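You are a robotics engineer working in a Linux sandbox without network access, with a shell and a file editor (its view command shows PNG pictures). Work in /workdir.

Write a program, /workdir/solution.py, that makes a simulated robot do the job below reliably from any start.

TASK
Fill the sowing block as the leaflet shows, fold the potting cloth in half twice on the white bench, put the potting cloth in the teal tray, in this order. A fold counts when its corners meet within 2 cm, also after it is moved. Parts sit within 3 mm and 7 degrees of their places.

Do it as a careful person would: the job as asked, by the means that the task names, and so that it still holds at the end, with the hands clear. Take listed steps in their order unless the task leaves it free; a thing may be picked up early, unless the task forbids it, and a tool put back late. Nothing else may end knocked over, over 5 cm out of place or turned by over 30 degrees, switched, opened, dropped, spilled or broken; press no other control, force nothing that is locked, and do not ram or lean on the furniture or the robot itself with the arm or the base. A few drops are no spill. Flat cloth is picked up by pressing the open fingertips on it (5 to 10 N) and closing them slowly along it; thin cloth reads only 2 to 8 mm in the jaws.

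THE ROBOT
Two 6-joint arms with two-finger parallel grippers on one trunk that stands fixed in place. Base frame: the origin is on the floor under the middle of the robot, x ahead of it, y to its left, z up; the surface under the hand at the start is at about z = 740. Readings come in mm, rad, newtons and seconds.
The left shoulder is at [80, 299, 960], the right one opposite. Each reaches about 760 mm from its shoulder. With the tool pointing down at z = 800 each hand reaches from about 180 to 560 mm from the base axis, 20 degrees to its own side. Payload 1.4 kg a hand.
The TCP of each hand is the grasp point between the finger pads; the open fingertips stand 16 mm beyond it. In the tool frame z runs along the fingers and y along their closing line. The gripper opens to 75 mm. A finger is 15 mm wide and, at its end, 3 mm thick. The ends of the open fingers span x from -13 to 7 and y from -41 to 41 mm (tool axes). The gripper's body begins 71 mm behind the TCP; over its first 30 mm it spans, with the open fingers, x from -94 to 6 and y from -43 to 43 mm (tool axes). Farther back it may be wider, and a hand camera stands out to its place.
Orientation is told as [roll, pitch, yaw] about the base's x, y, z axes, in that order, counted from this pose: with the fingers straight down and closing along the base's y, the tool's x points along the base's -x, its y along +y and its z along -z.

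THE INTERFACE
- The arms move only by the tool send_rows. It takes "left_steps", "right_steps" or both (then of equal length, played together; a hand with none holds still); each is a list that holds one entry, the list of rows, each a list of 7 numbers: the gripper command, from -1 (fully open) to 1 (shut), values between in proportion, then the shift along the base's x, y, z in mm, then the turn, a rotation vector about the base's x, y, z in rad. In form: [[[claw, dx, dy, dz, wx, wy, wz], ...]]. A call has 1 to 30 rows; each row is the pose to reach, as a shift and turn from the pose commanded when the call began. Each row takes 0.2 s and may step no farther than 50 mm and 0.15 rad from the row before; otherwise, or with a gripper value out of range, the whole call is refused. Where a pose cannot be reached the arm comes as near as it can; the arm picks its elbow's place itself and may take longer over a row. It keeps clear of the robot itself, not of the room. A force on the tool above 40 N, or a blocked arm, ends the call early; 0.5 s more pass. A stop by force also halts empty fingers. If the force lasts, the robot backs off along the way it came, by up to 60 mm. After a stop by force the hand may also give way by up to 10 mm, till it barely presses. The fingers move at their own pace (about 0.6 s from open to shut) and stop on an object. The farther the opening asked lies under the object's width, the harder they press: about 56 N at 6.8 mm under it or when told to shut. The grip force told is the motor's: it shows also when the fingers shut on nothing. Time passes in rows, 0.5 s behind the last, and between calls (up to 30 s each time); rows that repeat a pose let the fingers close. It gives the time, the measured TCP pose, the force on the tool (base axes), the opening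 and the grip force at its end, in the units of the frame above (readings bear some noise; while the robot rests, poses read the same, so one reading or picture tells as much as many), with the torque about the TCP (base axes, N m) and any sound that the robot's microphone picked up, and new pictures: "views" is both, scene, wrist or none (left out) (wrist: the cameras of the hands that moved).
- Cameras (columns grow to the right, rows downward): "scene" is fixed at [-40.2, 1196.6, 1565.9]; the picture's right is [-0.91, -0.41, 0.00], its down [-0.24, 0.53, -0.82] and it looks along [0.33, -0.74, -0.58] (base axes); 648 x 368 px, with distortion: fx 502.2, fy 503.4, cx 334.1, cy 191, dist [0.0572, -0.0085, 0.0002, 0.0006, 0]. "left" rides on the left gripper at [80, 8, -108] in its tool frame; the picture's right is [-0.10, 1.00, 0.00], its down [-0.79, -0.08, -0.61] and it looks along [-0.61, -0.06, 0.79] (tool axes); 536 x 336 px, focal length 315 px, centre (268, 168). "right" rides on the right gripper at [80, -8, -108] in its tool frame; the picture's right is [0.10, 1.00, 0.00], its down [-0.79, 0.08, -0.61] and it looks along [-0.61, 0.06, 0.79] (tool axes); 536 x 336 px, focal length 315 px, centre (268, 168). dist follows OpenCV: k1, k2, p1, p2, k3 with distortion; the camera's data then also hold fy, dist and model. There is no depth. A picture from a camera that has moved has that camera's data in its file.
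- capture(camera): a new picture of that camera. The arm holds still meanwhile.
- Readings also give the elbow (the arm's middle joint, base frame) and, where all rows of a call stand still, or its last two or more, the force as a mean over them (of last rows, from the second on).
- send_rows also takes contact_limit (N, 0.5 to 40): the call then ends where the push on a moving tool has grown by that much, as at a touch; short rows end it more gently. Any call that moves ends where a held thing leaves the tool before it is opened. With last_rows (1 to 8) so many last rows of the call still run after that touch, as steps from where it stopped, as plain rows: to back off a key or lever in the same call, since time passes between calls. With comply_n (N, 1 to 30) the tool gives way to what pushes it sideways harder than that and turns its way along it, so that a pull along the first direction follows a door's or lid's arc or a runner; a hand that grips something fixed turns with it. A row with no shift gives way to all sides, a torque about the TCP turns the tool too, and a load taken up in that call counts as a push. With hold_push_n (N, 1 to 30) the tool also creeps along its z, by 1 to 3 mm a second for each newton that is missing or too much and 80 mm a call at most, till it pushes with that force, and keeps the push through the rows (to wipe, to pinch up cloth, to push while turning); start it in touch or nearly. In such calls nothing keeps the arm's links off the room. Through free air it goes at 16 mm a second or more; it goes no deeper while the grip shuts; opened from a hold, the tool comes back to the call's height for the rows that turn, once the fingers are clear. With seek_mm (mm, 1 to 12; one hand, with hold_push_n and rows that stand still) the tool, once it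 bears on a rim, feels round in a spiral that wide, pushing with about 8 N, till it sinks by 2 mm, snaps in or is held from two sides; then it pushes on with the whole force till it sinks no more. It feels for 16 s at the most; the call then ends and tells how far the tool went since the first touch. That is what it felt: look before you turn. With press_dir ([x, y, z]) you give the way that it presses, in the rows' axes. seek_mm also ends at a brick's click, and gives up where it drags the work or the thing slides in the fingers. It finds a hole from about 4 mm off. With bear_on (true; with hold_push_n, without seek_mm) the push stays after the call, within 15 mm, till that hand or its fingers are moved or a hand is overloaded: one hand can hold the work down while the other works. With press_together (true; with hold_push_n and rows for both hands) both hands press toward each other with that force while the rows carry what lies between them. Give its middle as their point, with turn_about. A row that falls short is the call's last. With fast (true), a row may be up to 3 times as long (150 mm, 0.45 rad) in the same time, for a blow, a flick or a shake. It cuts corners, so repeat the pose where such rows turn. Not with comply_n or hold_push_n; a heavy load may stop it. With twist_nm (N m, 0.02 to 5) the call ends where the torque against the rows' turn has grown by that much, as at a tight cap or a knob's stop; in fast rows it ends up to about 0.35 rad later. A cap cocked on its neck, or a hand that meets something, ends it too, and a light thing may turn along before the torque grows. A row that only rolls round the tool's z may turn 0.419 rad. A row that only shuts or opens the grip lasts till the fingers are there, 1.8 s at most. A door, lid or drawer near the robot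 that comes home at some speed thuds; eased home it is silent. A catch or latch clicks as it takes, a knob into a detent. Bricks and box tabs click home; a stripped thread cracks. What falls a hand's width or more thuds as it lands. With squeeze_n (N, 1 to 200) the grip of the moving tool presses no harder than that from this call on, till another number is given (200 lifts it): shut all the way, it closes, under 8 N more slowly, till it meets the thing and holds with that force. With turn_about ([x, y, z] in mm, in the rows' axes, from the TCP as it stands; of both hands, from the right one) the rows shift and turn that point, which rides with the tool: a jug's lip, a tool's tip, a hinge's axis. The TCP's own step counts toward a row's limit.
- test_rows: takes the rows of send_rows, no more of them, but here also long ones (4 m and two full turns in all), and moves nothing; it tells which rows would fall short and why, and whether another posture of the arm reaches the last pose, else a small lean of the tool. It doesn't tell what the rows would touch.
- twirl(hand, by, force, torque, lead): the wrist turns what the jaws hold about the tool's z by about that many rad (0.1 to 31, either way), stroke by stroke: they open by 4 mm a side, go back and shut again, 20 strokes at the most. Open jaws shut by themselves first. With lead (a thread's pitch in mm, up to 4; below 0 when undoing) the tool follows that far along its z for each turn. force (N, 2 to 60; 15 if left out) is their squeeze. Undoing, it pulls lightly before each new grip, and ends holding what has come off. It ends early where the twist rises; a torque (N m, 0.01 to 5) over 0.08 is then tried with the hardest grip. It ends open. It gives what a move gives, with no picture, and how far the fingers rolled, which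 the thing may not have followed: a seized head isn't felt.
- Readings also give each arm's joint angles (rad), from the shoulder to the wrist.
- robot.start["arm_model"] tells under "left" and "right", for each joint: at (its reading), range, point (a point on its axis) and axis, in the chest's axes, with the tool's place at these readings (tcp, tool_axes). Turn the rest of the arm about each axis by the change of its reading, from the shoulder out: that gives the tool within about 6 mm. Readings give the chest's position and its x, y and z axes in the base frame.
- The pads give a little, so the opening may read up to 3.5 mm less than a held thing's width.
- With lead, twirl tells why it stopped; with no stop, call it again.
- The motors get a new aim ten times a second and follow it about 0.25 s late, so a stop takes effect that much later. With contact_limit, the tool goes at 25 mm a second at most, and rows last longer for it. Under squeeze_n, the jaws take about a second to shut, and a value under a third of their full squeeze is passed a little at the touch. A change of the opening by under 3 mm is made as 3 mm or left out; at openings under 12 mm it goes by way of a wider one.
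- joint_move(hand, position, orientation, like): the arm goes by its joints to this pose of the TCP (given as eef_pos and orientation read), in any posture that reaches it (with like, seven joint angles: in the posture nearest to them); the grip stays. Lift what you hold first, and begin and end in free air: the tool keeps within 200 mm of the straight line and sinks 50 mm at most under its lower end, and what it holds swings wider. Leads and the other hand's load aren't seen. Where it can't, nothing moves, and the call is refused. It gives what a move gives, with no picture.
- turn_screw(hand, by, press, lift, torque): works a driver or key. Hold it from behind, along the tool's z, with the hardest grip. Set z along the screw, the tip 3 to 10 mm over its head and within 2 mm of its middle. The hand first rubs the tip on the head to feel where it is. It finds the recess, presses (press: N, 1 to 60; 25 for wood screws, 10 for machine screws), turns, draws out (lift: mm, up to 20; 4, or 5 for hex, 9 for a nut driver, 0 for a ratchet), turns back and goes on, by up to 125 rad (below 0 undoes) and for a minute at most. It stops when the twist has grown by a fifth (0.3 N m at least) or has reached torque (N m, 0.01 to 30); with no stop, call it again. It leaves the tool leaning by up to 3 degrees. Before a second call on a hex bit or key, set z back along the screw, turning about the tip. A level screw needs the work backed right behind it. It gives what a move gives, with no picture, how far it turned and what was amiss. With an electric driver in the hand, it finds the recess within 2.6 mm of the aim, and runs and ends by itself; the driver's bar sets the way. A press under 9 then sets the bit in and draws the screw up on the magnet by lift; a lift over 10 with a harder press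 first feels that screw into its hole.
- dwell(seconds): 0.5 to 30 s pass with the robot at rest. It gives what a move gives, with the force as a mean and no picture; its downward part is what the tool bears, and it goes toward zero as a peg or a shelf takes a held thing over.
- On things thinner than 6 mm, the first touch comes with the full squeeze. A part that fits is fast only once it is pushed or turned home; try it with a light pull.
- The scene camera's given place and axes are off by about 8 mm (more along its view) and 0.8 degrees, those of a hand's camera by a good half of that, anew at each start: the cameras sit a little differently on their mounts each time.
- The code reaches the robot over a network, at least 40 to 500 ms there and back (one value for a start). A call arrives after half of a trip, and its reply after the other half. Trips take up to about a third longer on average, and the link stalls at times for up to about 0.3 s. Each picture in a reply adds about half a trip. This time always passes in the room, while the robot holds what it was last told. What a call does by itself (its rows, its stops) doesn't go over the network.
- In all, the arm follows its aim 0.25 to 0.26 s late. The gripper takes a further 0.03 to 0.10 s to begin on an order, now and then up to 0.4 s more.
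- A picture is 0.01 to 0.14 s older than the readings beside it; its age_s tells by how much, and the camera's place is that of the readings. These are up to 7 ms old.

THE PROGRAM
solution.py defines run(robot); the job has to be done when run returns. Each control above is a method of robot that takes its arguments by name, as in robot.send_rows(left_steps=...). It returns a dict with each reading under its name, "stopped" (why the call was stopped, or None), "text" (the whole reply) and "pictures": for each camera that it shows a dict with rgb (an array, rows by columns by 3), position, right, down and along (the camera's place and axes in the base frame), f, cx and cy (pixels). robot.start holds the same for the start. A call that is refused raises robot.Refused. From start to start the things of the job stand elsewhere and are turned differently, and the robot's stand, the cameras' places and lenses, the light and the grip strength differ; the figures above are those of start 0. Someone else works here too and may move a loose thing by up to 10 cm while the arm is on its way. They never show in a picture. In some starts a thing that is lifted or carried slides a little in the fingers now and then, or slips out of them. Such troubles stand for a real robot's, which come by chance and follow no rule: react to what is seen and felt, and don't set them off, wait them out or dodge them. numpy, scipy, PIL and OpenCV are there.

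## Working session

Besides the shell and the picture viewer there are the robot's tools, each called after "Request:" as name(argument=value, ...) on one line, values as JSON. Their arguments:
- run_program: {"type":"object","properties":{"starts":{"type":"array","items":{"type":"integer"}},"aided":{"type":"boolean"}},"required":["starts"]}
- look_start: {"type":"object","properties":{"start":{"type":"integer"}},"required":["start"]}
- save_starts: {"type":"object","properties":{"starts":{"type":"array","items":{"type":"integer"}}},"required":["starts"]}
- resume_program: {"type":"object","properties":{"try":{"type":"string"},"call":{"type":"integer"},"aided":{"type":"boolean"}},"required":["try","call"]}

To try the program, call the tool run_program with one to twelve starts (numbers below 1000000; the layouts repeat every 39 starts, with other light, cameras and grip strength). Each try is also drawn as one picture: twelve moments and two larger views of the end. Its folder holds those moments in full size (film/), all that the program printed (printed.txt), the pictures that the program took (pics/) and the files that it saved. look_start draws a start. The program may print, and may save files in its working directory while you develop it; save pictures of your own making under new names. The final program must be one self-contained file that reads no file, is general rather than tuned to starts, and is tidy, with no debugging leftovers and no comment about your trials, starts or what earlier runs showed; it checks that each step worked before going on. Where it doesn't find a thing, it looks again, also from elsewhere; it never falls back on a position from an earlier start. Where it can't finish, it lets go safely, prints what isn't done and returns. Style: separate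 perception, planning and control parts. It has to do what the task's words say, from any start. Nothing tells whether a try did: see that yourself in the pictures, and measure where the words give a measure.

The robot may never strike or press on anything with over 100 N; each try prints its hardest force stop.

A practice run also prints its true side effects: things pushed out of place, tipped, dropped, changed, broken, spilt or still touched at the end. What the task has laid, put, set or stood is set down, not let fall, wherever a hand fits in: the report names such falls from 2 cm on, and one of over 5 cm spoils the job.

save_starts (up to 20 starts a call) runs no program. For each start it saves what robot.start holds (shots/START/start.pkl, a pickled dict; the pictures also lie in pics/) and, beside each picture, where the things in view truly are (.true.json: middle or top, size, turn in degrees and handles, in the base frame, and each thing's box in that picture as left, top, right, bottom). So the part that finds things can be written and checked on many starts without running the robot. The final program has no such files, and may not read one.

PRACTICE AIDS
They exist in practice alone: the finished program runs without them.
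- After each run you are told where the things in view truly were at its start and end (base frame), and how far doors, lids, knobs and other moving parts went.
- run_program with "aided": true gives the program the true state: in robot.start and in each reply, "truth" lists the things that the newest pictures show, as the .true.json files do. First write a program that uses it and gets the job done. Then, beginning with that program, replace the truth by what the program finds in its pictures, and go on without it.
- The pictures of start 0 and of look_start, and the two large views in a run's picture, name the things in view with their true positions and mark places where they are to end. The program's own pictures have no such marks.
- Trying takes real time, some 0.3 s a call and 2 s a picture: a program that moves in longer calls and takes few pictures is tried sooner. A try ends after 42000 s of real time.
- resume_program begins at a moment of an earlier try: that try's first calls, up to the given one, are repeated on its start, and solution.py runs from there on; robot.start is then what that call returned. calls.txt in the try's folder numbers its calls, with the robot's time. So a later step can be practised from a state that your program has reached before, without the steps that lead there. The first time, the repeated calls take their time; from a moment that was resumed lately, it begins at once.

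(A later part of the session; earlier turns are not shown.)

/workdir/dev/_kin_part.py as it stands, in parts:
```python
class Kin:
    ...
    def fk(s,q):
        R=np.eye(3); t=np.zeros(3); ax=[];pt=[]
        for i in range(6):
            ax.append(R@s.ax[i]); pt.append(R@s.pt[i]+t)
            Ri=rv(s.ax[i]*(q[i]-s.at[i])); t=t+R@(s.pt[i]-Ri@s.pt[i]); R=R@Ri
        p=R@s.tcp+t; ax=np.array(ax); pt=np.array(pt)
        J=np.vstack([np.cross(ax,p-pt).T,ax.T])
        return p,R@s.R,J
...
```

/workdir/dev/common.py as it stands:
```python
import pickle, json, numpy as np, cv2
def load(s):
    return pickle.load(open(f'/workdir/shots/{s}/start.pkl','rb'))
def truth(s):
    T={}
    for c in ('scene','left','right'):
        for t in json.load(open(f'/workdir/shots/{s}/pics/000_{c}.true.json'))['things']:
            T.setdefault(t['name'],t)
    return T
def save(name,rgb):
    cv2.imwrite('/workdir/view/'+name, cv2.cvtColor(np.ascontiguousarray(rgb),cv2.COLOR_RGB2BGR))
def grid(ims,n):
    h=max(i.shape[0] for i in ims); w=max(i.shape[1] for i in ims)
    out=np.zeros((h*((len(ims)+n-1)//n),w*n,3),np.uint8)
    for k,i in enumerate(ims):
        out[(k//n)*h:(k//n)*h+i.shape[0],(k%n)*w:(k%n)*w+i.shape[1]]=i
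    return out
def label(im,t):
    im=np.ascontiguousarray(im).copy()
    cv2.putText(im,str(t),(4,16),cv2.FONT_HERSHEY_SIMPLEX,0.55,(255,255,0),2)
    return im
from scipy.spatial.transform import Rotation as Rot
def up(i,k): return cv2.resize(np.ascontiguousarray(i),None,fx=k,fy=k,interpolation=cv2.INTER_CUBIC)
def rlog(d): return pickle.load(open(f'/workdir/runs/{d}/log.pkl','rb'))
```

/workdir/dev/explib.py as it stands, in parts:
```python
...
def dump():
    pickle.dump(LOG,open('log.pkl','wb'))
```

View /workdir/view/a.png

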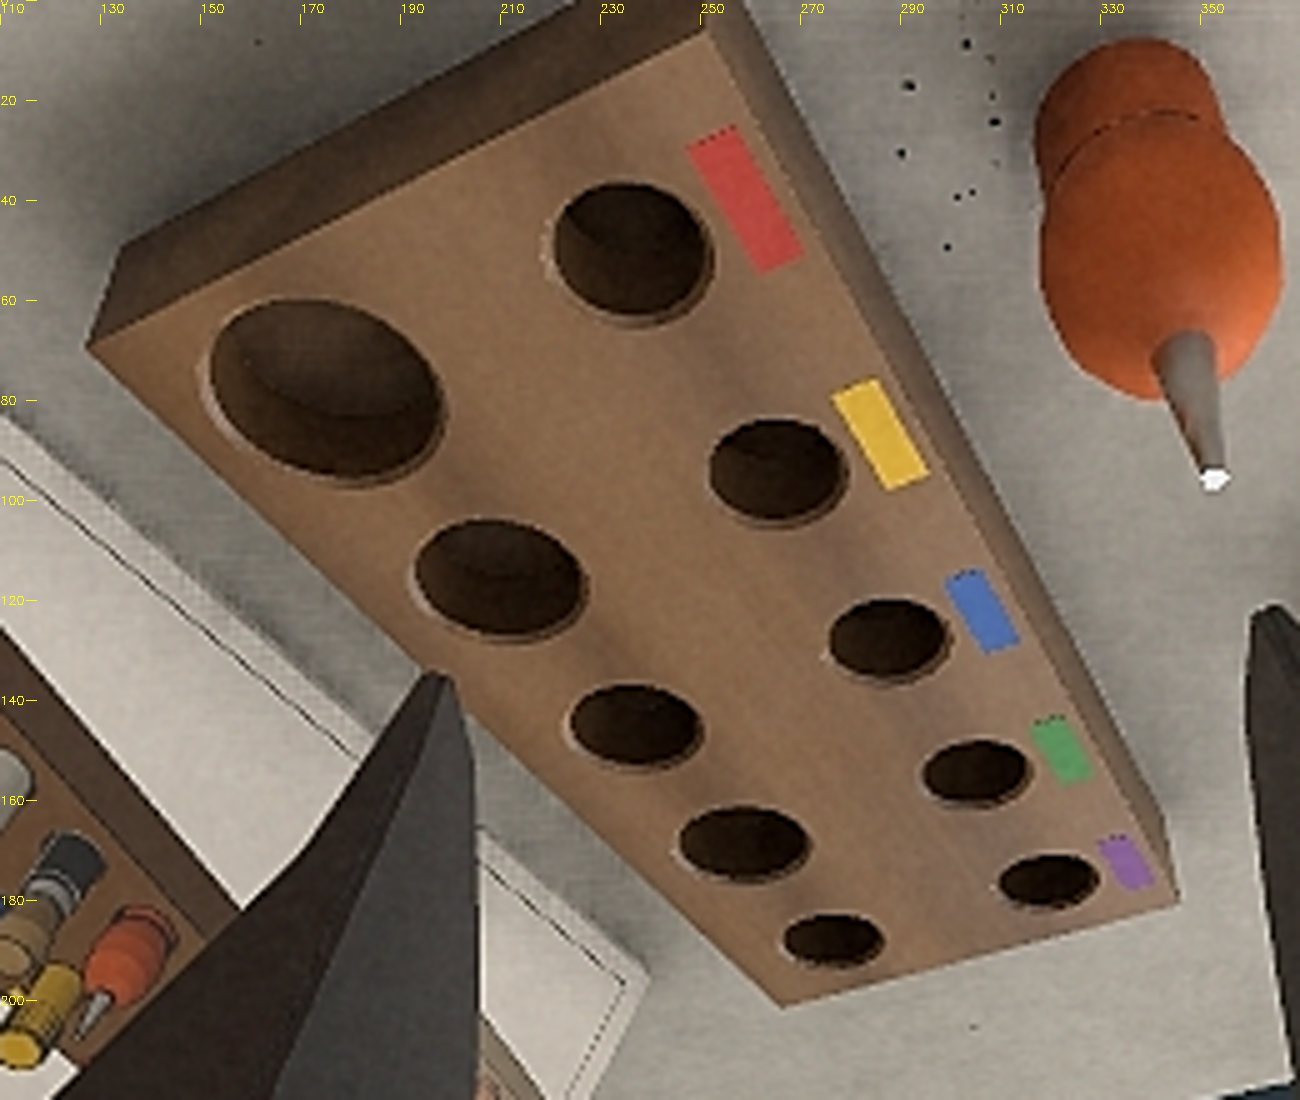

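```bash
cd /workdir/dev; python3 -c "
from common import *
L=rlog('005_start24')
D={t:r for t,s,p,R,r in L}
c=D['v7']['pictures']['left']; im=c['rgb']
px=(np.array([[708,30],[86,347],[783,1008],[1180,903]])+.5)/5-.5+[110,0]
P=np.array([[-128,58,0],[-128,-58,0],[128,-58,0],[128,58,0.]])
K=np.array([[c['f'],0,c['cx']-.5],[0,c['f'],c['cy']-.5],[0,0,1]])
ok,r,t=cv2.solvePnP(P,px,K,None,flags=cv2.SOLVEPNP_IPPE); r,t=cv2.solvePnPRefineLM(P,px,K,None,r,t)
print(cv2.projectPoints(P,r,t,K,None)[0][:,0]-px)
R=cv2.Rodrigues(r)[0]; Rb=Rot.from_euler('z',89,degrees=True).as_matrix()
print(Rb@(-R.T@t[:,0])+[531,337,768], c['position'], np.degrees(Rot.from_matrix(Rb@R.T@np.array([c['right'],c['down'],c['along']])).as_rotvec()))
k=6
H=cv2.getPerspectiveTransform(np.float32((P[:,:2]*[1,-1]+[140,70])*k),np.float32(px))
a=cv2.warpPerspective(im,H,(280*k,140*k),flags=cv2.INTER_CUBIC|cv2.WARP_INVERSE_MAP)
a=np.clip(a*1.4,0,255).astype(np.uint8)
for x in range(-120,130,10): cv2.line(a,((x+140)*k,0),((x+140)*k,140*k),(255,255,0) if x%50==0 else (90,140,140))
for y in range(-60,70,10): cv2.line(a,(0,(y+70)*k),(280*k,(y+70)*k),(255,255,0) if y%50==0 else (90,140,140))
save('a.png',a)
"
```

```text
[[-0.06155505 -0.07813191]
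 [ 0.12852411  0.12129359]
 [-0.42327743 -0.08492554]
 [ 0.29739338  0.03201843]]
[412.93916799 110.06391153 984.82679807] [401.3 115.2 979.8] [-1.12203945  0.15007979  3.47364365]
```

View /workdir/view/a.png

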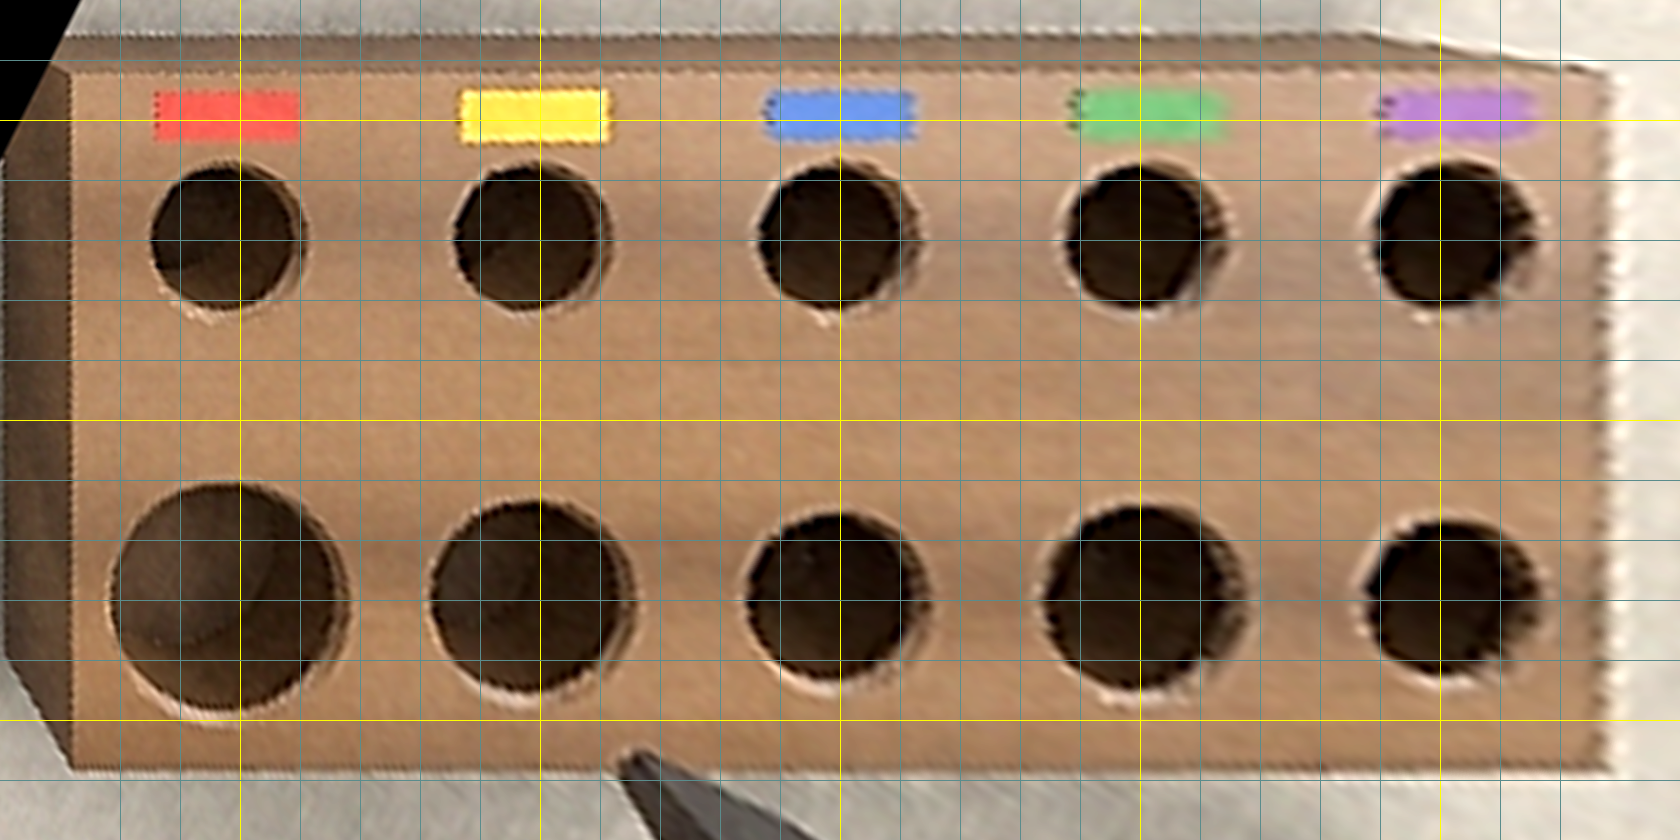

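```bash
cd /workdir/dev; cat > fitblock.py <<'EOF'
from common import *
from scipy.ndimage import map_coordinates, gaussian_filter
from scipy.optimize import least_squares
def rv(v): return Rot.from_rotvec(v).as_matrix()
HX=[-102,-51,0,51,102]; HD=[24]*5+[38,32,28,31,26]
HOLES=np.array([[x,y] for y in (30,-30) for x in HX],float)
def proj(P,R,p,c):
    q=(P-p)@R; return q[...,:2]/q[...,2:]*c['f']+[c['cx']-.5,c['cy']-.5]
def camR(c):
    U,_,V=np.linalg.svd(np.array([c['right'],c['down'],c['along']]).T); return U@V
def seg(a,b,step=4):
    a=np.array(a,float);b=np.array(b,float); n=max(2,int(np.linalg.norm(b-a)/step)); u=(np.arange(n)+.5)/n; u=0.08*(step*6>np.linalg.norm(b-a))*(1-2*u)+u
    return a+(b-a)*u[:,None], np.tile((b-a)/np.linalg.norm(b-a),(n,1))
def contour(cam):
    P=[];T=[];G=[]
    def add(p,t,g): P.append(p);T.append(t);G.append(np.full(len(p),g))
    C=np.array([[-128,-58],[128,-58],[128,58],[-128,58.]])
    for i in range(4):
        a,b=C[i],C[(i+1)%4]; n=np.array([(b-a)[1],-(b-a)[0]]); vis=(cam[:2]-a)@n>0
        add(*seg([*a,0],[*b,0]),20+vis)
        if vis: add(*seg([*a,-28],[*b,-28]),22)
    for x in HX:
        M=np.array([[x-12,46.5],[x+12,46.5],[x+12,55],[x-12,55]])
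        for i in range(4): add(*seg([*M[i],0.2],[*M[(i+1)%4],0.2],3),30+i)
    an=np.arange(24)*np.pi/12; u=np.c_[np.cos(an),np.sin(an),0*an]; t=np.c_[-np.sin(an),np.cos(an),0*an]
    for k,(h,d) in enumerate(zip(HOLES,HD)):
        h3=np.r_[h,0]; pin=h3+u*d/2-[0,0,1.2]; v=cam-pin; hid=(v*u).sum(1)>v[:,2]
        add(np.where(hid[:,None],h3+u*(d/2+1.2),pin),t,k)
    return np.vstack(P),np.vstack(T),np.concatenate(G)
def fingermask(ims):
    g=np.array([i.astype(np.float32).mean(2) for i in ims]); m=(np.percentile(g,90,axis=0)<110).astype(np.uint8)
    return cv2.dilate(cv2.morphologyEx(m,cv2.MORPH_OPEN,np.ones((2,2))),np.ones((7,7)))>0
def samp(im,uv): 
    s=uv.shape[:-1]; uv=uv.reshape(-1,uv.shape[-2],2).astype(np.float32)
    return cv2.remap(im,uv[...,0],uv[...,1],cv2.INTER_LINEAR,borderMode=cv2.BORDER_REPLICATE).reshape(*s,-1)
def coarse(c,R,p,mask):
    im=c['rgb'].astype(np.float32)+4; r,g,b=im.transpose(2,0,1); v=im.mean(2)
    brown=((r/b>1.35)&(r/g<1.75)&(r/g>1.15)&(v>55)&(v<150)).astype(np.float32)*2-1; dark=(v<52).astype(np.float32)*2-1
    grey=((r/b<1.3)&(v>90)).astype(np.float32)*2-1
    for m in (brown,dark,grey): m[mask]=0
    X,Y=np.meshgrid(np.arange(-124,125,8),np.arange(-54,44,8)); W=np.c_[X.ravel(),Y.ravel()]
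    W=W[(np.linalg.norm(W[:,None]-HOLES,axis=2)-np.array(HD)/2).min(1)>3]
    Dk=np.vstack([HOLES+o for o in [(0,0),(8,0),(-8,0),(0,8),(0,-8)]])
    best=(-9,)
    for roll in np.radians(np.arange(-6,7,2)):
      for dz in (-15,0,15):
        Rr=R@rv([0,0,roll]); pp=p+R[:,2]*dz; S=0
        for pts,m in ((W,brown),(Dk,dark)):
            uv=np.round(proj(np.c_[pts,0*pts[:,0]],Rr,pp,c)).astype(int); mp=np.pad(m,300); 
            for u_,v_ in uv:
                if -200<u_<730 and -200<v_<530: S=S+mp[v_+300-60:v_+300+61:2,u_+300-60:u_+300+61:2]/len(pts)
        i,j=np.unravel_index(S.argmax(),S.shape)
        if S.max()>best[0]: best=(S.max(),Rr,pp,(j*2-60,i*2-60))
    s,Rr,pp,sh=best
    P=np.c_[HOLES,0*HOLES[:,0]]; tgt=proj(P,Rr,pp,c)+sh
    x=least_squares(lambda x:np.r_[(proj(P,Rr@rv(x[:3]),pp+x[3:],c)-tgt).ravel(),x[3:]/3],np.zeros(6)).x
    return Rr@rv(x[:3]),pp+x[3:]
def refine(c,R,p,mask):
    im=cv2.GaussianBlur(np.sqrt(c['rgb'].astype(np.float32)+8),(0,0),0.7)
    for rng in (7,5,3,2,1.5,1.5):
        P,T,G=contour(p); uv=proj(P,R,p,c); t=proj(P+T*.5,R,p,c)-uv; t/=np.linalg.norm(t,axis=1)[:,None]; n=np.c_[t[:,1],-t[:,0]]
        ok=(uv[:,0]>3)&(uv[:,0]<532)&(uv[:,1]>3)&(uv[:,1]<332); ok[ok]=~mask[uv[ok,1].astype(int),uv[ok,0].astype(int)]
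        P,uv,n,G=P[ok],uv[ok],n[ok],G[ok]
        s=np.arange(-rng-.5,rng+.51,.25); pr=samp(im,uv[:,None]+s[None,:,None]*n[:,None]); g=np.linalg.norm(pr[:,4:]-pr[:,:-4],axis=2); s=s[2:-2]
        k=g.argmax(1); w=np.clip(g.max(1),0,1.2)*(k>0)*(k<len(s)-1); 
        wk=np.clip(g-0.8*g.max(1)[:,None],0,None)*(abs(s-s[k][:,None])<1.1); d=(wk*s).sum(1)/(wk.sum(1)+1e-9)
        f=lambda x:(((proj(P,R@rv(x[:3]),p+x[3:],c)-uv)*n).sum(1)-d)*w
        o=least_squares(f,np.zeros(6),loss='cauchy',f_scale=rng/4); R=R@rv(o.x[:3]); p=p+o.x[3:]
    res=-o.fun/np.maximum(w,1e-6)
    return R,p,res[w>.3],G[w>.3],(proj(P,R,p,c)*1)[w>.3],((P-p)@R)[w>.3,2]
if __name__=='__main__':
  out={}
  for run in ('005_start24','005_start18','005_start9'):
    L=rlog(run); L=[l for l in L if l[0][0]=='v']; mask=fingermask([l[4]['pictures']['left']['rgb'] for l in L])
    b=[t for t in L[0][4]['truth'] if t['name']=='sowing block'][0]; Rb=rv([0,0,np.radians(b['yaw'])]); pb=np.r_[b['centre'][:2],768]
    rows=[]; ims=[]; RES=[];GG=[]
    for tag,s,cp,cR,r in L:
        c=r['pictures']['left']; Rn=camR(c); R,p=coarse(c,Rb.T@Rn,Rb.T@(c['position']-pb),mask); R,p,res,G,uv,z=refine(c,R,p,mask)
        rows.append(dict(q=np.array(r['left_joint angles'])[[0,1,3,4,5,6]],Rn=Rn,pn=c['position'],R=Rb@R,p=Rb@p+pb,n=len(res),sd=np.median(abs(res)),r={k:v for k,v in r.items() if k!='pictures'},cp=cp,cR=cR))
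        RES.append(res*z/315);GG.append(G)
        im=c['rgb'].copy(); 
        for u in uv: im[int(u[1]+.5)%336,int(u[0]+.5)%536]=(0,255,255)
        ims.append(im[::-1,::-1])
    out[run]=rows; RES=np.concatenate(RES);GG=np.concatenate(GG)
    print(run,{int(g):round(float(np.median(RES[GG==g])),2) for g in np.unique(GG)})
    print([(x['n'],round(float(x['sd']),2)) for x in rows])
    save(run+'.png',grid(ims[:9],3))
  pickle.dump(out,open('calib.pkl','wb'))
EOF
time python3 fitblock.py
```

```text
005_start24 {0: 0.02, 1: 0.01, 2: -0.0, 3: 0.02, 4: 0.02, 5: -0.0, 6: 0.01, 7: 0.04, 8: 0.01, 9: 0.06, 20: -0.07, 21: 0.09, 22: 0.1, 30: 0.22, 31: -0.09, 32: 0.02, 33: -0.21}
[(483, 0.15), (546, 0.14), (348, 0.16), (545, 0.14), (538, 0.15), (553, 0.13), (398, 0.12), (570, 0.13), (435, 0.13), (524, 0.15), (517, 0.16), (517, 0.14), (508, 0.18), (424, 0.13), (535, 0.13), (508, 0.14), (490, 0.15), (546, 0.16), (494, 0.14), (347, 0.14), (543, 0.13), (499, 0.17), (531, 0.13), (369, 0.16), (558, 0.13), (417, 0.16), (572, 0.14), (482, 0.14), (526, 0.15), (548, 0.12), (478, 0.15), (460, 0.13), (507, 0.16), (428, 0.2), (552, 0.13), (470, 0.12)]
005_start18 {0: 0.38, 1: 0.36, 2: 0.34, 3: 0.3, 4: 0.36, 5: 0.15, 6: 0.15, 7: 0.15, 8: 0.11, 9: 0.3, 20: 0.04, 21: -0.13, 22: 0.1, 30: 0.19, 31: -0.35, 32: -0.27, 33: -0.16}
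[(292, 0.23), (388, 0.2), (283, 0.22), (412, 0.26), (349, 0.17), (391, 0.25), (299, 0.2), (484, 0.28), (374, 0.22), (374, 0.24), (405, 0.19), (338, 0.18), (372, 0.2), (289, 0.22), (195, 0.24), (409, 0.25), (343, 0.26), (271, 0.16), (327, 0.18), (409, 0.19), (365, 0.19), (304, 0.28), (390, 0.24), (390, 0.22), (315, 0.27), (391, 0.19), (294, 0.24), (301, 0.26), (372, 0.24), (287, 0.18), (364, 0.19), (369, 0.2), (398, 0.25), (370, 0.23), (379, 0.22), (264, 0.23)]
005_start9 {0: 0.47, 1: 0.43, 2: 0.32, 3: 0.3, 4: 0.28, 5: 0.23, 6: 0.24, 7: 0.2, 8: 0.16, 9: 0.21, 20: 0.1, 21: -0.14, 22: 0.14, 30: 0.13, 31: -0.42, 32: -0.3, 33: -0.14}
[(517, 0.22), (551, 0.22), (415, 0.23), (570, 0.24), (562, 0.21), (570, 0.3), (390, 0.24), (546, 0.25), (427, 0.24), (504, 0.21), (529, 0.22), (541, 0.21), (558, 0.24), (479, 0.24), (522, 0.23), (527, 0.23), (549, 0.23), (508, 0.24), (355, 0.27), (567, 0.28), (442, 0.27), (545, 0.27), (442, 0.27), (552, 0.24), (431, 0.27), (576, 0.3), (570, 0.28), (547, 0.23), (566, 0.2), (471, 0.25), (470, 0.22), (536, 0.25), (374, 0.28), (527, 0.28), (578, 0.28), (484, 0.23)]
real	0m16.202s
user	0m15.796s
sys	0m0.365s
```

```bash
cd /workdir/dev; cat > errmodel.py <<'EOF'
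from common import *; from kin import *
from scipy.optimize import least_squares
np.set_printoptions(precision=2,suppress=True,linewidth=170)
out=pickle.load(open('calib.pkl','rb'))
for run,rows in out.items():
    K=Kin(rlog(run)[0][4],'left')
    E=np.array([np.r_[x['p']-x['pn'],np.degrees(Rot.from_matrix(x['R']@x['Rn'].T).as_rotvec())] for x in rows])
    print(run,'mean',E.mean(0),'sd',E.std(0))
    A=[];Y=[];TQ=[];DQ=[]
    for i,x in enumerate(rows):
        p,R,J=K.fk(x['q']); Jc=J.copy(); Jc[:3]+=np.cross(J[3:].T,x['pn']-p).T
        com=p+R@[-44,0,-130]; tq=(J[:3]+np.cross(J[3:].T,com-p).T)[2]/300
        x['Jc']=Jc; x['tq']=tq; x['Rt']=R
        x['dq']=np.sign(x['q']-rows[i-1]['q'])
    def design(x,use):
        Jc=x['Jc']*np.pi/180; R=x['Rt']; B=[]
        B.append(np.vstack([R,0*R])); B.append(np.vstack([0*R,R*np.pi/180]))
        if 'off' in use: B.append(Jc)
        if 'sag' in use: B.append((Jc*x['tq'])[:,1:5])
        if 'back' in use: B.append(Jc*x['dq'])
        if 'gain' in use: B.append(Jc*(x['q']-K.at))
        if 'base' in use: B.append(np.vstack([np.eye(3),np.zeros((3,3))]))
        if 'tilt' in use: B.append(np.vstack([np.cross(np.eye(3),x['pn']-[60,300,920]).T,np.eye(3)])[:,:2]*np.pi/180)
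        M=np.hstack(B); M[3:]*=180/np.pi; return M
    W=np.array([1,1,1,4,4,4.])
    for use in ([],['off'],['off','base'],['off','sag'],['off','sag','base'],['off','sag','base','back'],['off','sag','base','gain'],['off','sag','base','back','gain','tilt']):
        M=np.array([design(x,use) for x in rows]); Mw=(M*W[None,:,None]).reshape(-1,M.shape[2])
        th=np.linalg.solve(Mw.T@Mw+np.eye(Mw.shape[1])/25,Mw.T@(E*W).ravel()); r=E-M@th
        print(' ',use,'res',r.std(0)); 
        if len(use) in (1,3,6): print('      ',th)
EOF
python3 errmodel.py
```

```text
005_start24 mean [ 1.78 -7.34  3.91 -1.79  0.89  3.31] sd [9.   2.44 1.93 0.75 0.82 0.3 ]
  [] res [1.25 0.9  1.72 0.81 0.55 0.12]
  ['off'] res [1.08 0.89 1.09 0.09 0.15 0.1 ]
       [-0.17 -2.88 -4.47  0.42 -0.07  0.91 -0.4   0.96 -1.1   1.4  -0.82  4.26]
  ['off', 'base'] res [0.49 0.66 0.57 0.08 0.15 0.1 ]
  ['off', 'sag'] res [0.82 0.83 0.87 0.1  0.14 0.11]
  ['off', 'sag', 'base'] res [0.38 0.65 0.4  0.09 0.09 0.1 ]
       [ 1.24 -2.74 -6.64  0.38  0.04  0.8  -0.32 -0.68  1.58  0.95 -0.82  4.23 -0.38  1.38 -2.33  4.09  6.09  1.04 -2.25]
  ['off', 'sag', 'base', 'back'] res [0.37 0.44 0.41 0.08 0.09 0.08]
  ['off', 'sag', 'base', 'gain'] res [0.36 0.63 0.37 0.09 0.09 0.11]
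  ['off', 'sag', 'base', 'back', 'gain', 'tilt'] res [0.31 0.36 0.3  0.07 0.08 0.07]
       [ 0.39 -2.69 -4.63  0.35  0.11  0.93 -0.28  1.04 -0.1   0.76 -0.81  4.36  0.49 -0.81 -2.45  0.01 -0.12  0.    0.01  0.01 -0.06 -0.04  0.4   0.83  0.01  0.26 -0.14  0.11
  6.2   1.4  -0.01  0.07 -0.95]
005_start18 mean [ 5.44  4.62  2.26 -1.18  1.13 -0.2 ] sd [2.58 3.45 1.71 0.44 0.38 0.25]
  [] res [2.21 1.22 1.83 0.74 0.74 0.15]
  ['off'] res [1.69 1.26 1.13 0.14 0.19 0.12]
       [-5.37  2.07 -1.65  0.33 -0.26 -0.45 -0.58  1.09 -1.22  1.38 -1.19 -1.06]
  ['off', 'base'] res [1.09 0.94 0.9  0.14 0.2  0.12]
  ['off', 'sag'] res [1.47 1.21 1.15 0.16 0.18 0.12]
  ['off', 'sag', 'base'] res [0.85 0.91 0.73 0.12 0.16 0.12]
       [-4.3   1.04 -3.7   0.28 -0.3  -0.9  -0.18 -1.82  0.39  1.37 -1.16 -1.12 -1.13  0.18 -2.15 -1.43  7.67  2.23 -4.77]
  ['off', 'sag', 'base', 'back'] res [0.85 0.85 0.74 0.12 0.16 0.1 ]
  ['off', 'sag', 'base', 'gain'] res [0.8  0.91 0.76 0.11 0.15 0.12]
  ['off', 'sag', 'base', 'back', 'gain', 'tilt'] res [0.75 0.78 0.61 0.12 0.15 0.09]
       [-4.57  0.68 -1.55  0.3  -0.28 -1.01 -0.1  -1.7   0.73  1.37 -1.51 -1.12 -1.51  0.36 -2.44 -0.33 -0.06 -0.01 -0.01 -0.03  0.01 -0.03  0.27 -0.03  0.31  0.28 -0.78  0.09
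  8.22  3.7  -3.05  0.28 -0.72]
005_start9 mean [ 1.   -3.78 -3.5  -2.28 -1.15  5.58] sd [7.96 2.8  1.4  0.72 1.09 0.4 ]
  [] res [2.59 1.17 1.4  0.75 0.8  0.25]
  ['off'] res [1.3  1.2  1.07 0.16 0.27 0.14]
       [ 1.36 -0.49  1.53  0.05  0.42 -1.26 -0.8  -0.72  1.26 -1.62 -1.17  4.05]
  ['off', 'base'] res [0.84 0.86 0.93 0.11 0.23 0.13]
  ['off', 'sag'] res [1.32 1.2  0.63 0.18 0.21 0.13]
  ['off', 'sag', 'base'] res [0.83 0.84 0.7  0.14 0.16 0.13]
       [ 0.57 -1.47 -0.21 -0.31  0.65 -0.5   0.17 -1.46  2.31 -1.13 -1.25  5.72 -0.58  2.08 -1.83  5.39 -2.18  8.64 -4.75]
  ['off', 'sag', 'base', 'back'] res [0.78 0.65 0.69 0.12 0.16 0.1 ]
  ['off', 'sag', 'base', 'gain'] res [0.82 0.84 0.64 0.14 0.16 0.13]
  ['off', 'sag', 'base', 'back', 'gain', 'tilt'] res [0.72 0.61 0.49 0.13 0.14 0.1 ]
       [-0.2  -2.16  1.34 -0.31  0.73 -0.65  0.17 -0.63  0.9  -1.18 -1.47  5.62 -0.42  0.3  -1.48  0.33 -0.15 -0.01 -0.01  0.   -0.13 -0.05  0.43  0.3   0.13  0.26  0.27  0.13
 -2.51  9.95 -2.94  0.29 -0.79]
```

```bash
cd /workdir/dev
cat > explib2.py <<'EOF'
import numpy as np, pickle
from scipy.spatial.transform import Rotation as Rot
R0=np.diag([-1.,1.,-1.])
def rv(v): return Rot.from_rotvec(v).as_matrix()
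def tool_R(yaw,tilt): return rv([0,0,np.radians(yaw)])@rv([0,-np.radians(tilt),0])@R0
LOG=[]; TXT=open('log.txt','w')
def say(*a): print(*a,file=TXT,flush=True)
def claw(gap): return float(np.clip(1-2*gap/75,-1,1))
class Two:
    def __init__(s,robot):
        s.robot=robot; s.p={}; s.R={}; s.cp={}; s.cR={}; s.gap={}; s.cg={}; s.read(robot.start); s.T={}; s.note(robot.start)
        for h in ('left','right'): s.sync(h); s.cg[h]=75 if s.gap[h]>70 else (0 if s.gap[h]<12 else s.gap[h])
        LOG.append(('start',robot.start))
    def note(s,r):
        for t in r.get('truth',[]): s.T[t['name']]=t
    def sync(s,h): s.cp[h]=s.p[h].copy(); s.cR[h]=s.R[h].copy()
    def read(s,r):
        s.r=r
        for h in ('left','right'):
            s.p[h]=np.array(r[h+'_eef_pos']); s.R[h]=Rot.from_euler('xyz',r[h+'_orientation']).as_matrix()@R0; s.gap[h]=r[h+'_finger_gap']
    def path(s,tag,paths,**kw):
        """paths: hand -> list of (p,R,gap)"""
        steps={h+'_steps':[[[claw(g),*map(float,p-s.cp[h]),*map(float,Rot.from_matrix(R@s.cR[h].T).as_rotvec())] for p,R,g in P]] for h,P in paths.items()}
        kw.setdefault('views','none')
        r=s.robot.send_rows(**steps,**kw); s.read(r); s.note(r); LOG.append((tag,r))
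        for h,P in paths.items():
            s.cp[h],s.cR[h],s.cg[h]=P[-1]
            say(len(LOG)-1,tag,h,'t',r['time_s'],'p',s.p[h],'err',(s.p[h]-s.cp[h]).round(1),'F',r[h+'_contact_force'],'gap',s.gap[h],r[h+'_gripper_force'],r['stopped'],[k for k in r if 'reach' in k or 'sound' in k])
            if r['stopped'] or 'out of reach' in r['text'] or 'hold_push_n' in kw: s.sync(h)
        if kw['views']!='none' and 'potting cloth' in s.T: say('      cloth',np.array(s.T['potting cloth']['own_corners']).astype(int).tolist(),s.T['potting cloth']['top_z'],s.T['potting cloth']['lies_open'])
        return r
    def go(s,tag,step=40,hold=0,n=1,**kw):
        G={}
        for h in ('left','right'):
            if h in kw:
                p,R,g=kw.pop(h); G[h]=(s.cp[h] if p is None else np.array(p,float),s.cR[h] if R is None else R,s.cg[h] if g is None else g)
                n=max(n,int(np.ceil(max(np.linalg.norm(G[h][0]-s.cp[h])/step,Rot.from_matrix(G[h][1]@s.cR[h].T).magnitude()/0.12))))
        P={}
        for h,(p,R,g) in G.items():
            w=Rot.from_matrix(R@s.cR[h].T).as_rotvec()
            P[h]=[(s.cp[h]+(p-s.cp[h])*k/n,rv(w*k/n)@s.cR[h],s.cg[h]+(g-s.cg[h])*k/n) for k in range(1,n+1)]; P[h]+=[P[h][-1]]*hold
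        return s.path(tag,P,**kw)
def dump():
    pickle.dump(LOG,open('log.pkl','wb'))
EOF
cat > e3.py <<'EOF'
def run(robot):
    B=Two(robot); C=np.array(B.T['potting cloth']['own_corners'])  # near-left, near-right, far-right, far-left
    N=None
    B.go('up',left=([300,200,950],N,40),right=([300,-200,950],N,40))
    gl=C[0]+[20,-30,0]; gr=C[1]+[20,30,0]
    B.go('above',left=([*gl[:2],800],tool_R(0,0),40),right=([*gr[:2],800],tool_R(0,0),40),views='both')
    B.go('near',left=([*gl[:2],772],N,N),right=([*gr[:2],772],N,N),step=15)
    for h in ('left','right'):
        r=B.go('press',**{h:(N,N,N)},hold=10,hold_push_n=7,views='wrist'); say(r['text'])
        r=B.go('pinch',**{h:(N,N,0)},n=12,hold=3,hold_push_n=7,views='wrist'); say(r['text'])
    B.go('lift',left=([*gl[:2],800],N,N),right=([*gr[:2],800],N,N),step=10,views='both')
    far=(C[3]+C[2])/2; Lx=far[0]-20-gl[0]; x0=gl[0]
    for u,z,t in ((.15,860,0),(.35,900,10),(.6,900,20),(.85,830,35),(1,775,40)):
        B.go(f'fold{u}',left=([gl[0]+Lx*u,gl[1],z],tool_R(0,t),N),right=([gr[0]+Lx*u,gr[1],z],tool_R(0,t),N),step=15,views='both')
    B.go('open',left=(N,N,40),right=(N,N,40),n=4,hold=2,views='both')
    B.go('off',left=(B.cp['left']+[-40,0,100],N,N),right=(B.cp['right']+[-40,0,100],N,N),step=20,views='both')
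    B.go('look',left=([430,120,950],tool_R(-30,0),N),right=([430,-220,950],tool_R(20,0),N),views='both')
    dump()
EOF
cat explib2.py e3.py > ../solution.py
```

```text
(no output)
```

Request:
run_program(starts=[5], aided=true)

```text
start 5: the program ran to its end; ended at 41 s after 16 calls; force stops 0; side effects: none; picture: runs/006_start5/film.png
truly, at the start (base frame, mm): sowing block middle [552.0, 247.0, 754.0], turned -92.0 degrees; red seed tube middle [434.0, 128.0, 769.0], turned 61.0 degrees; yellow seed tube middle [655.0, 185.0, 769.0], turned 112.0 degrees; blue seed tube middle [374.0, 401.0, 769.0], turned 175.0 degrees; green seed tube middle [414.0, 239.0, 769.0], turned 2.0 degrees; purple seed tube middle [431.0, 354.0, 769.0], turned 33.0 degrees; soil tamper middle [368.0, 122.0, 775.0], turned 123.0 degrees; dust blower middle [323.0, 227.0, 782.0], turned -148.0 degrees; leaf brush middle [313.0, 382.0, 781.0], turned 122.0 degrees; dropper bottle middle [304.0, 125.0, 780.0], turned -137.0 degrees; seedling dibber middle [524.0, 418.0, 784.0], turned -65.0 degrees; potting cloth middle [533.0, -92.0, 741.0], its own corners [[353.0, 71.0, 742.0], [362.0, -252.0, 741.0], [705.0, -248.0, 741.0], [695.0, 75.0, 741.0]], 100% lying open; white bench top [598.0, -50.0, 740.0], turned -90.0 degrees; teal tray top [561.0, -403.0, 744.0], turned -100.0 degrees
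truly, at the end (base frame, mm): sowing block middle [552.0, 247.0, 754.0], turned -92.0 degrees; red seed tube middle [434.0, 128.0, 769.0], turned 61.0 degrees; yellow seed tube middle [655.0, 185.0, 769.0], turned 112.0 degrees; green seed tube middle [414.0, 239.0, 769.0], turned 2.0 degrees; purple seed tube middle [431.0, 354.0, 769.0], turned 33.0 degrees; soil tamper middle [368.0, 122.0, 775.0], turned 123.0 degrees; dust blower middle [323.0, 227.0, 782.0], turned -148.0 degrees; dropper bottle middle [304.0, 125.0, 780.0], turned -137.0 degrees; seedling dibber middle [524.0, 418.0, 784.0], turned -65.0 degrees; potting cloth middle [581.0, -34.0, 746.0], its own corners [[583.0, 110.0, 741.0], [404.0, -32.0, 743.0], [661.0, -233.0, 741.0], [676.0, 89.0, 741.0]], 62% lying open; white bench top [598.0, -50.0, 740.0], turned -90.0 degrees; teal tray top [561.0, -403.0, 744.0], turned -100.0 degrees; teal tray middle [561.0, -403.0, 752.0], turned -100.0 degrees; sowing leaflet middle [808.0, 212.0, 873.0], turned -86.0 degrees
```

```bash
cd /workdir/dev; grep -v -E "^(left|right)_|^chest|joints allow|^time_s" ../runs/006_start5/log.txt | cut -c1-260; cat > show.py <<'EOF'
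import sys
from common import *
run=sys.argv[1]; cam=sys.argv[2].split(','); a=int(sys.argv[3]) if len(sys.argv)>3 else 0; b=int(sys.argv[4]) if len(sys.argv)>4 else 999
crop=eval(sys.argv[5]) if len(sys.argv)>5 else None
ims=[]
for i,l in enumerate(rlog(run)):
    if not a<=i<=b: continue
    for c in cam:
        p=l[-1].get('pictures',{}).get(c)
        if p:
            im=p['rgb'] if c=='scene' else p['rgb'][::-1,::-1]
            if crop: im=up(im[crop[1]:crop[3],crop[0]:crop[2]],crop[4])
            ims.append(label(im,f'{i} {l[0]} {c[0]}'))
save('a.png',grid(ims,3)); print(len(ims))
EOF
python3 show.py 006_start5 right 2 16
```

```text
1 up left t 2.3 p [300.2 200.7 949.8] err [ 0.2  0.7 -0.2] F [-2.5, 1.5, -1.1] gap 40.0 0.3 None []
1 up right t 2.3 p [ 300.1 -199.9  949.1] err [ 0.1  0.1 -0.9] F [0.7, 0.8, -0.9] gap 40.0 0.1 None []
2 above left t 4.2 p [372.1  42.  800.9] err [-0.9  1.   0.9] F [-3.5, 2.6, 0.0] gap 40.0 0.1 None []
2 above right t 4.2 p [ 381.1 -222.5  800.8] err [-0.9 -0.5  0.8] F [-4.5, -1.2, 0.1] gap 40.0 0.0 None []
      cloth [[353, 71, 742], [362, -252, 741], [705, -248, 741], [695, 75, 741]] 742.0 1.0
3 near left t 5.7 p [375.   40.4 773.7] err [ 2.  -0.6  1.7] F [3.1, -1.6, -1.0] gap 40.0 0.0 None []
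3 near right t 5.7 p [ 383.  -222.4  773.2] err [ 1.  -0.4  1.2] F [0.0, 0.0, 0.9] gap 40.0 0.1 None []
4 press left t 8.6 p [374.6  39.1 757.5] err [  1.6  -1.9 -14.5] F [-0.9, 1.9, 5.8] gap 39.9 0.1 None []
      cloth [[353, 71, 742], [362, -252, 741], [705, -248, 741], [695, 75, 741]] 742.0 1.0
5 pinch left t 14.1 p [375.   34.7 756.5] err [ 0.4 -4.4 -1. ] F [1.0, 0.4, 9.2] gap 1.9 53.7 None []
      cloth [[364, 44, 741], [346, -218, 741], [688, -240, 741], [683, 83, 741]] 757.0 0.97
6 press right t 17.1 p [ 383.6 -222.4  756.3] err [  1.6  -0.4 -15.7] F [-1.2, -0.7, 6.3] gap 39.9 0.1 None []
      cloth [[364, 44, 741], [346, -218, 741], [688, -240, 741], [683, 83, 741]] 757.0 0.97
7 pinch right t 21.2 p [ 384.  -219.6  756.2] err [ 0.4  2.8 -0.1] F [-0.2, -0.2, 8.0] gap 0.0 41.4 None []
      cloth [[364, 44, 741], [349, -221, 741], [688, -240, 741], [683, 83, 741]] 756.0 0.98
8 lift left t 23.1 p [369.5  43.7 775.8] err [ -3.5   2.7 -24.2] F [1.0, -2.9, -1.3] gap 1.9 53.8 None []
8 lift right t 23.1 p [ 377.1 -224.   783.6] err [ -4.9  -2.  -16.4] F [-0.6, 0.7, -1.0] gap 0.0 41.7 None []
      cloth [[373, 64, 752], [342, -213, 743], [680, -234, 741], [675, 89, 741]] 770.0 0.96
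9 fold0.15 left t 25.4 p [416.3  44.6 840.5] err [ -2.8   3.6 -19.5] F [-2.3, 0.4, -1.1] gap 1.9 53.9 None []
9 fold0.15 right t 25.4 p [ 427.  -224.   846.7] err [ -1.1  -2.  -13.3] F [-1.8, 0.4, -1.5] gap 0.0 41.7 None []
      cloth [[419, 63, 814], [340, -173, 743], [674, -234, 741], [676, 89, 741]] 835.0 0.86
10 fold0.35 left t 27.5 p [477.7  42.6 880.8] err [ -2.8   1.6 -19.2] F [-2.2, 0.2, 0.0] gap 1.9 54.0 None []
10 fold0.35 right t 27.5 p [ 487.4 -223.5  885.8] err [ -2.1  -1.5 -14.2] F [-3.4, -2.0, -0.7] gap 0.0 41.9 None []
      cloth [[482, 59, 851], [350, -110, 743], [666, -233, 741], [676, 89, 741]] 878.0 0.73
11 fold0.6 left t 29.7 p [523.6  43.2 876.9] err [-33.6   2.2 -23.1] F [-1.6, 1.0, 0.3] gap 1.9 54.4 None ['left hand out of reach, approached as far as the arm can']
11 fold0.6 right t 29.7 p [ 550.3 -223.5  886.6] err [-15.9  -1.5 -13.4] F [-2.9, -1.7, -0.7] gap 0.0 42.3 None ['left hand out of reach, approached as far as the arm can']
      cloth [[524, 62, 845], [369, -76, 743], [664, -233, 741], [676, 89, 741]] 875.0 0.67
12 fold0.85 left t 31.6 p [563.9  46.6 848.1] err [-70.1   5.6  18.1] F [-0.6, -0.3, -2.8] gap 1.9 53.8 None ['left hand out of reach, approached as far as the arm can']
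12 fold0.85 right t 31.6 p [ 597.5 -222.5  859.3] err [-45.5  -0.5  29.3] F [4.3, 1.0, 1.3] gap 0.0 41.4 None ['left hand out of reach, approached as far as the arm can']
      cloth [[575, 62, 828], [404, -32, 743], [661, -233, 741], [676, 89, 741]] 861.0 0.6
13 fold1 left t 33.2 p [587.6  45.9 843.5] err [-92.4   4.9  68.5] F [-0.5, 0.4, 0.9] gap 1.9 53.9 None ['left hand out of reach, approached as far as the arm can']
13 fold1 right t 33.2 p [ 623.2 -222.4  833.2] err [-65.8  -0.4  58.2] F [-8.0, -1.6, -1.1] gap 0.0 41.6 None ['left hand out of reach, approached as far as the arm can']
      cloth [[591, 65, 807], [404, -32, 743], [661, -233, 741], [676, 89, 741]] 841.0 0.6
14 open left t 36.0 p [588.6  47.3 845. ] err [1.  1.4 1.5] F [0.5, -0.5, -0.2] gap 39.8 0.0 None []
14 open right t 36.0 p [ 625.1 -223.2  831.8] err [ 1.9 -0.8 -1.4] F [0.9, 0.2, 0.0] gap 40.0 0.0 None []
      cloth [[583, 110, 741], [404, -32, 743], [661, -233, 741], [676, 89, 741]] 781.0 0.62
15 off left t 38.3 p [549.4  49.7 945.4] err [1.8 3.8 1.9] F [-2.1, 1.7, 0.2] gap 39.8 0.0 None []
15 off right t 38.3 p [ 584.7 -224.9  926.7] err [ 1.5 -2.5 -6.5] F [-5.2, -0.9, -1.5] gap 40.0 0.0 None []
      cloth [[583, 110, 741], [404, -32, 743], [661, -233, 741], [676, 89, 741]] 781.0 0.62
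16 look left t 40.6 p [432.1 123.3 948.9] err [ 2.1  3.3 -1.1] F [6.0, -3.6, 1.7] gap 39.8 0.0 None []
16 look right t 40.6 p [ 433.  -223.9  947. ] err [ 3.  -3.9 -3. ] F [5.3, 1.6, 1.0] gap 40.0 0.1 None []
      cloth [[583, 110, 741], [404, -32, 743], [661, -233, 741], [676, 89, 741]] 781.0 0.62
12
```

View /workdir/view/a.png

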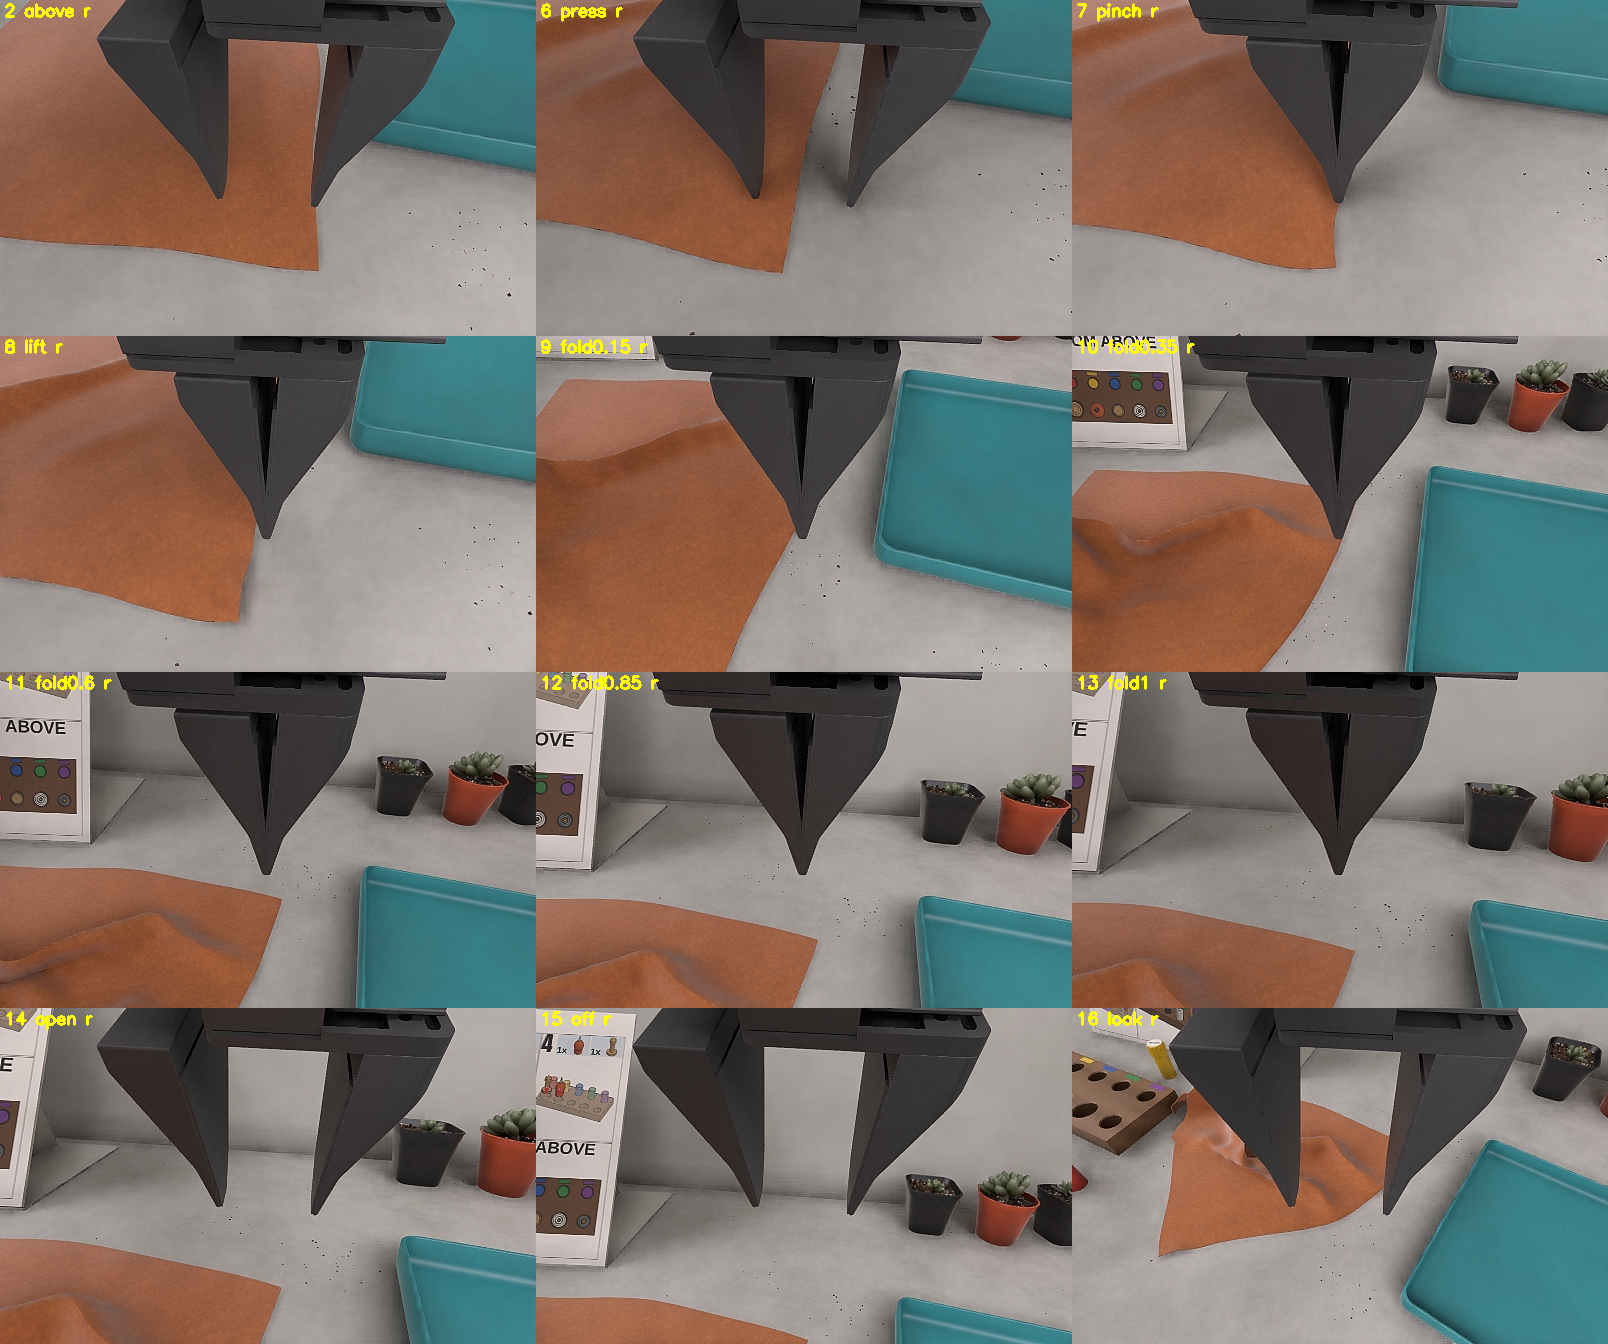

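```bash
cd /workdir/dev; python3 show.py 006_start5 left 2 11
```

```text
7
```

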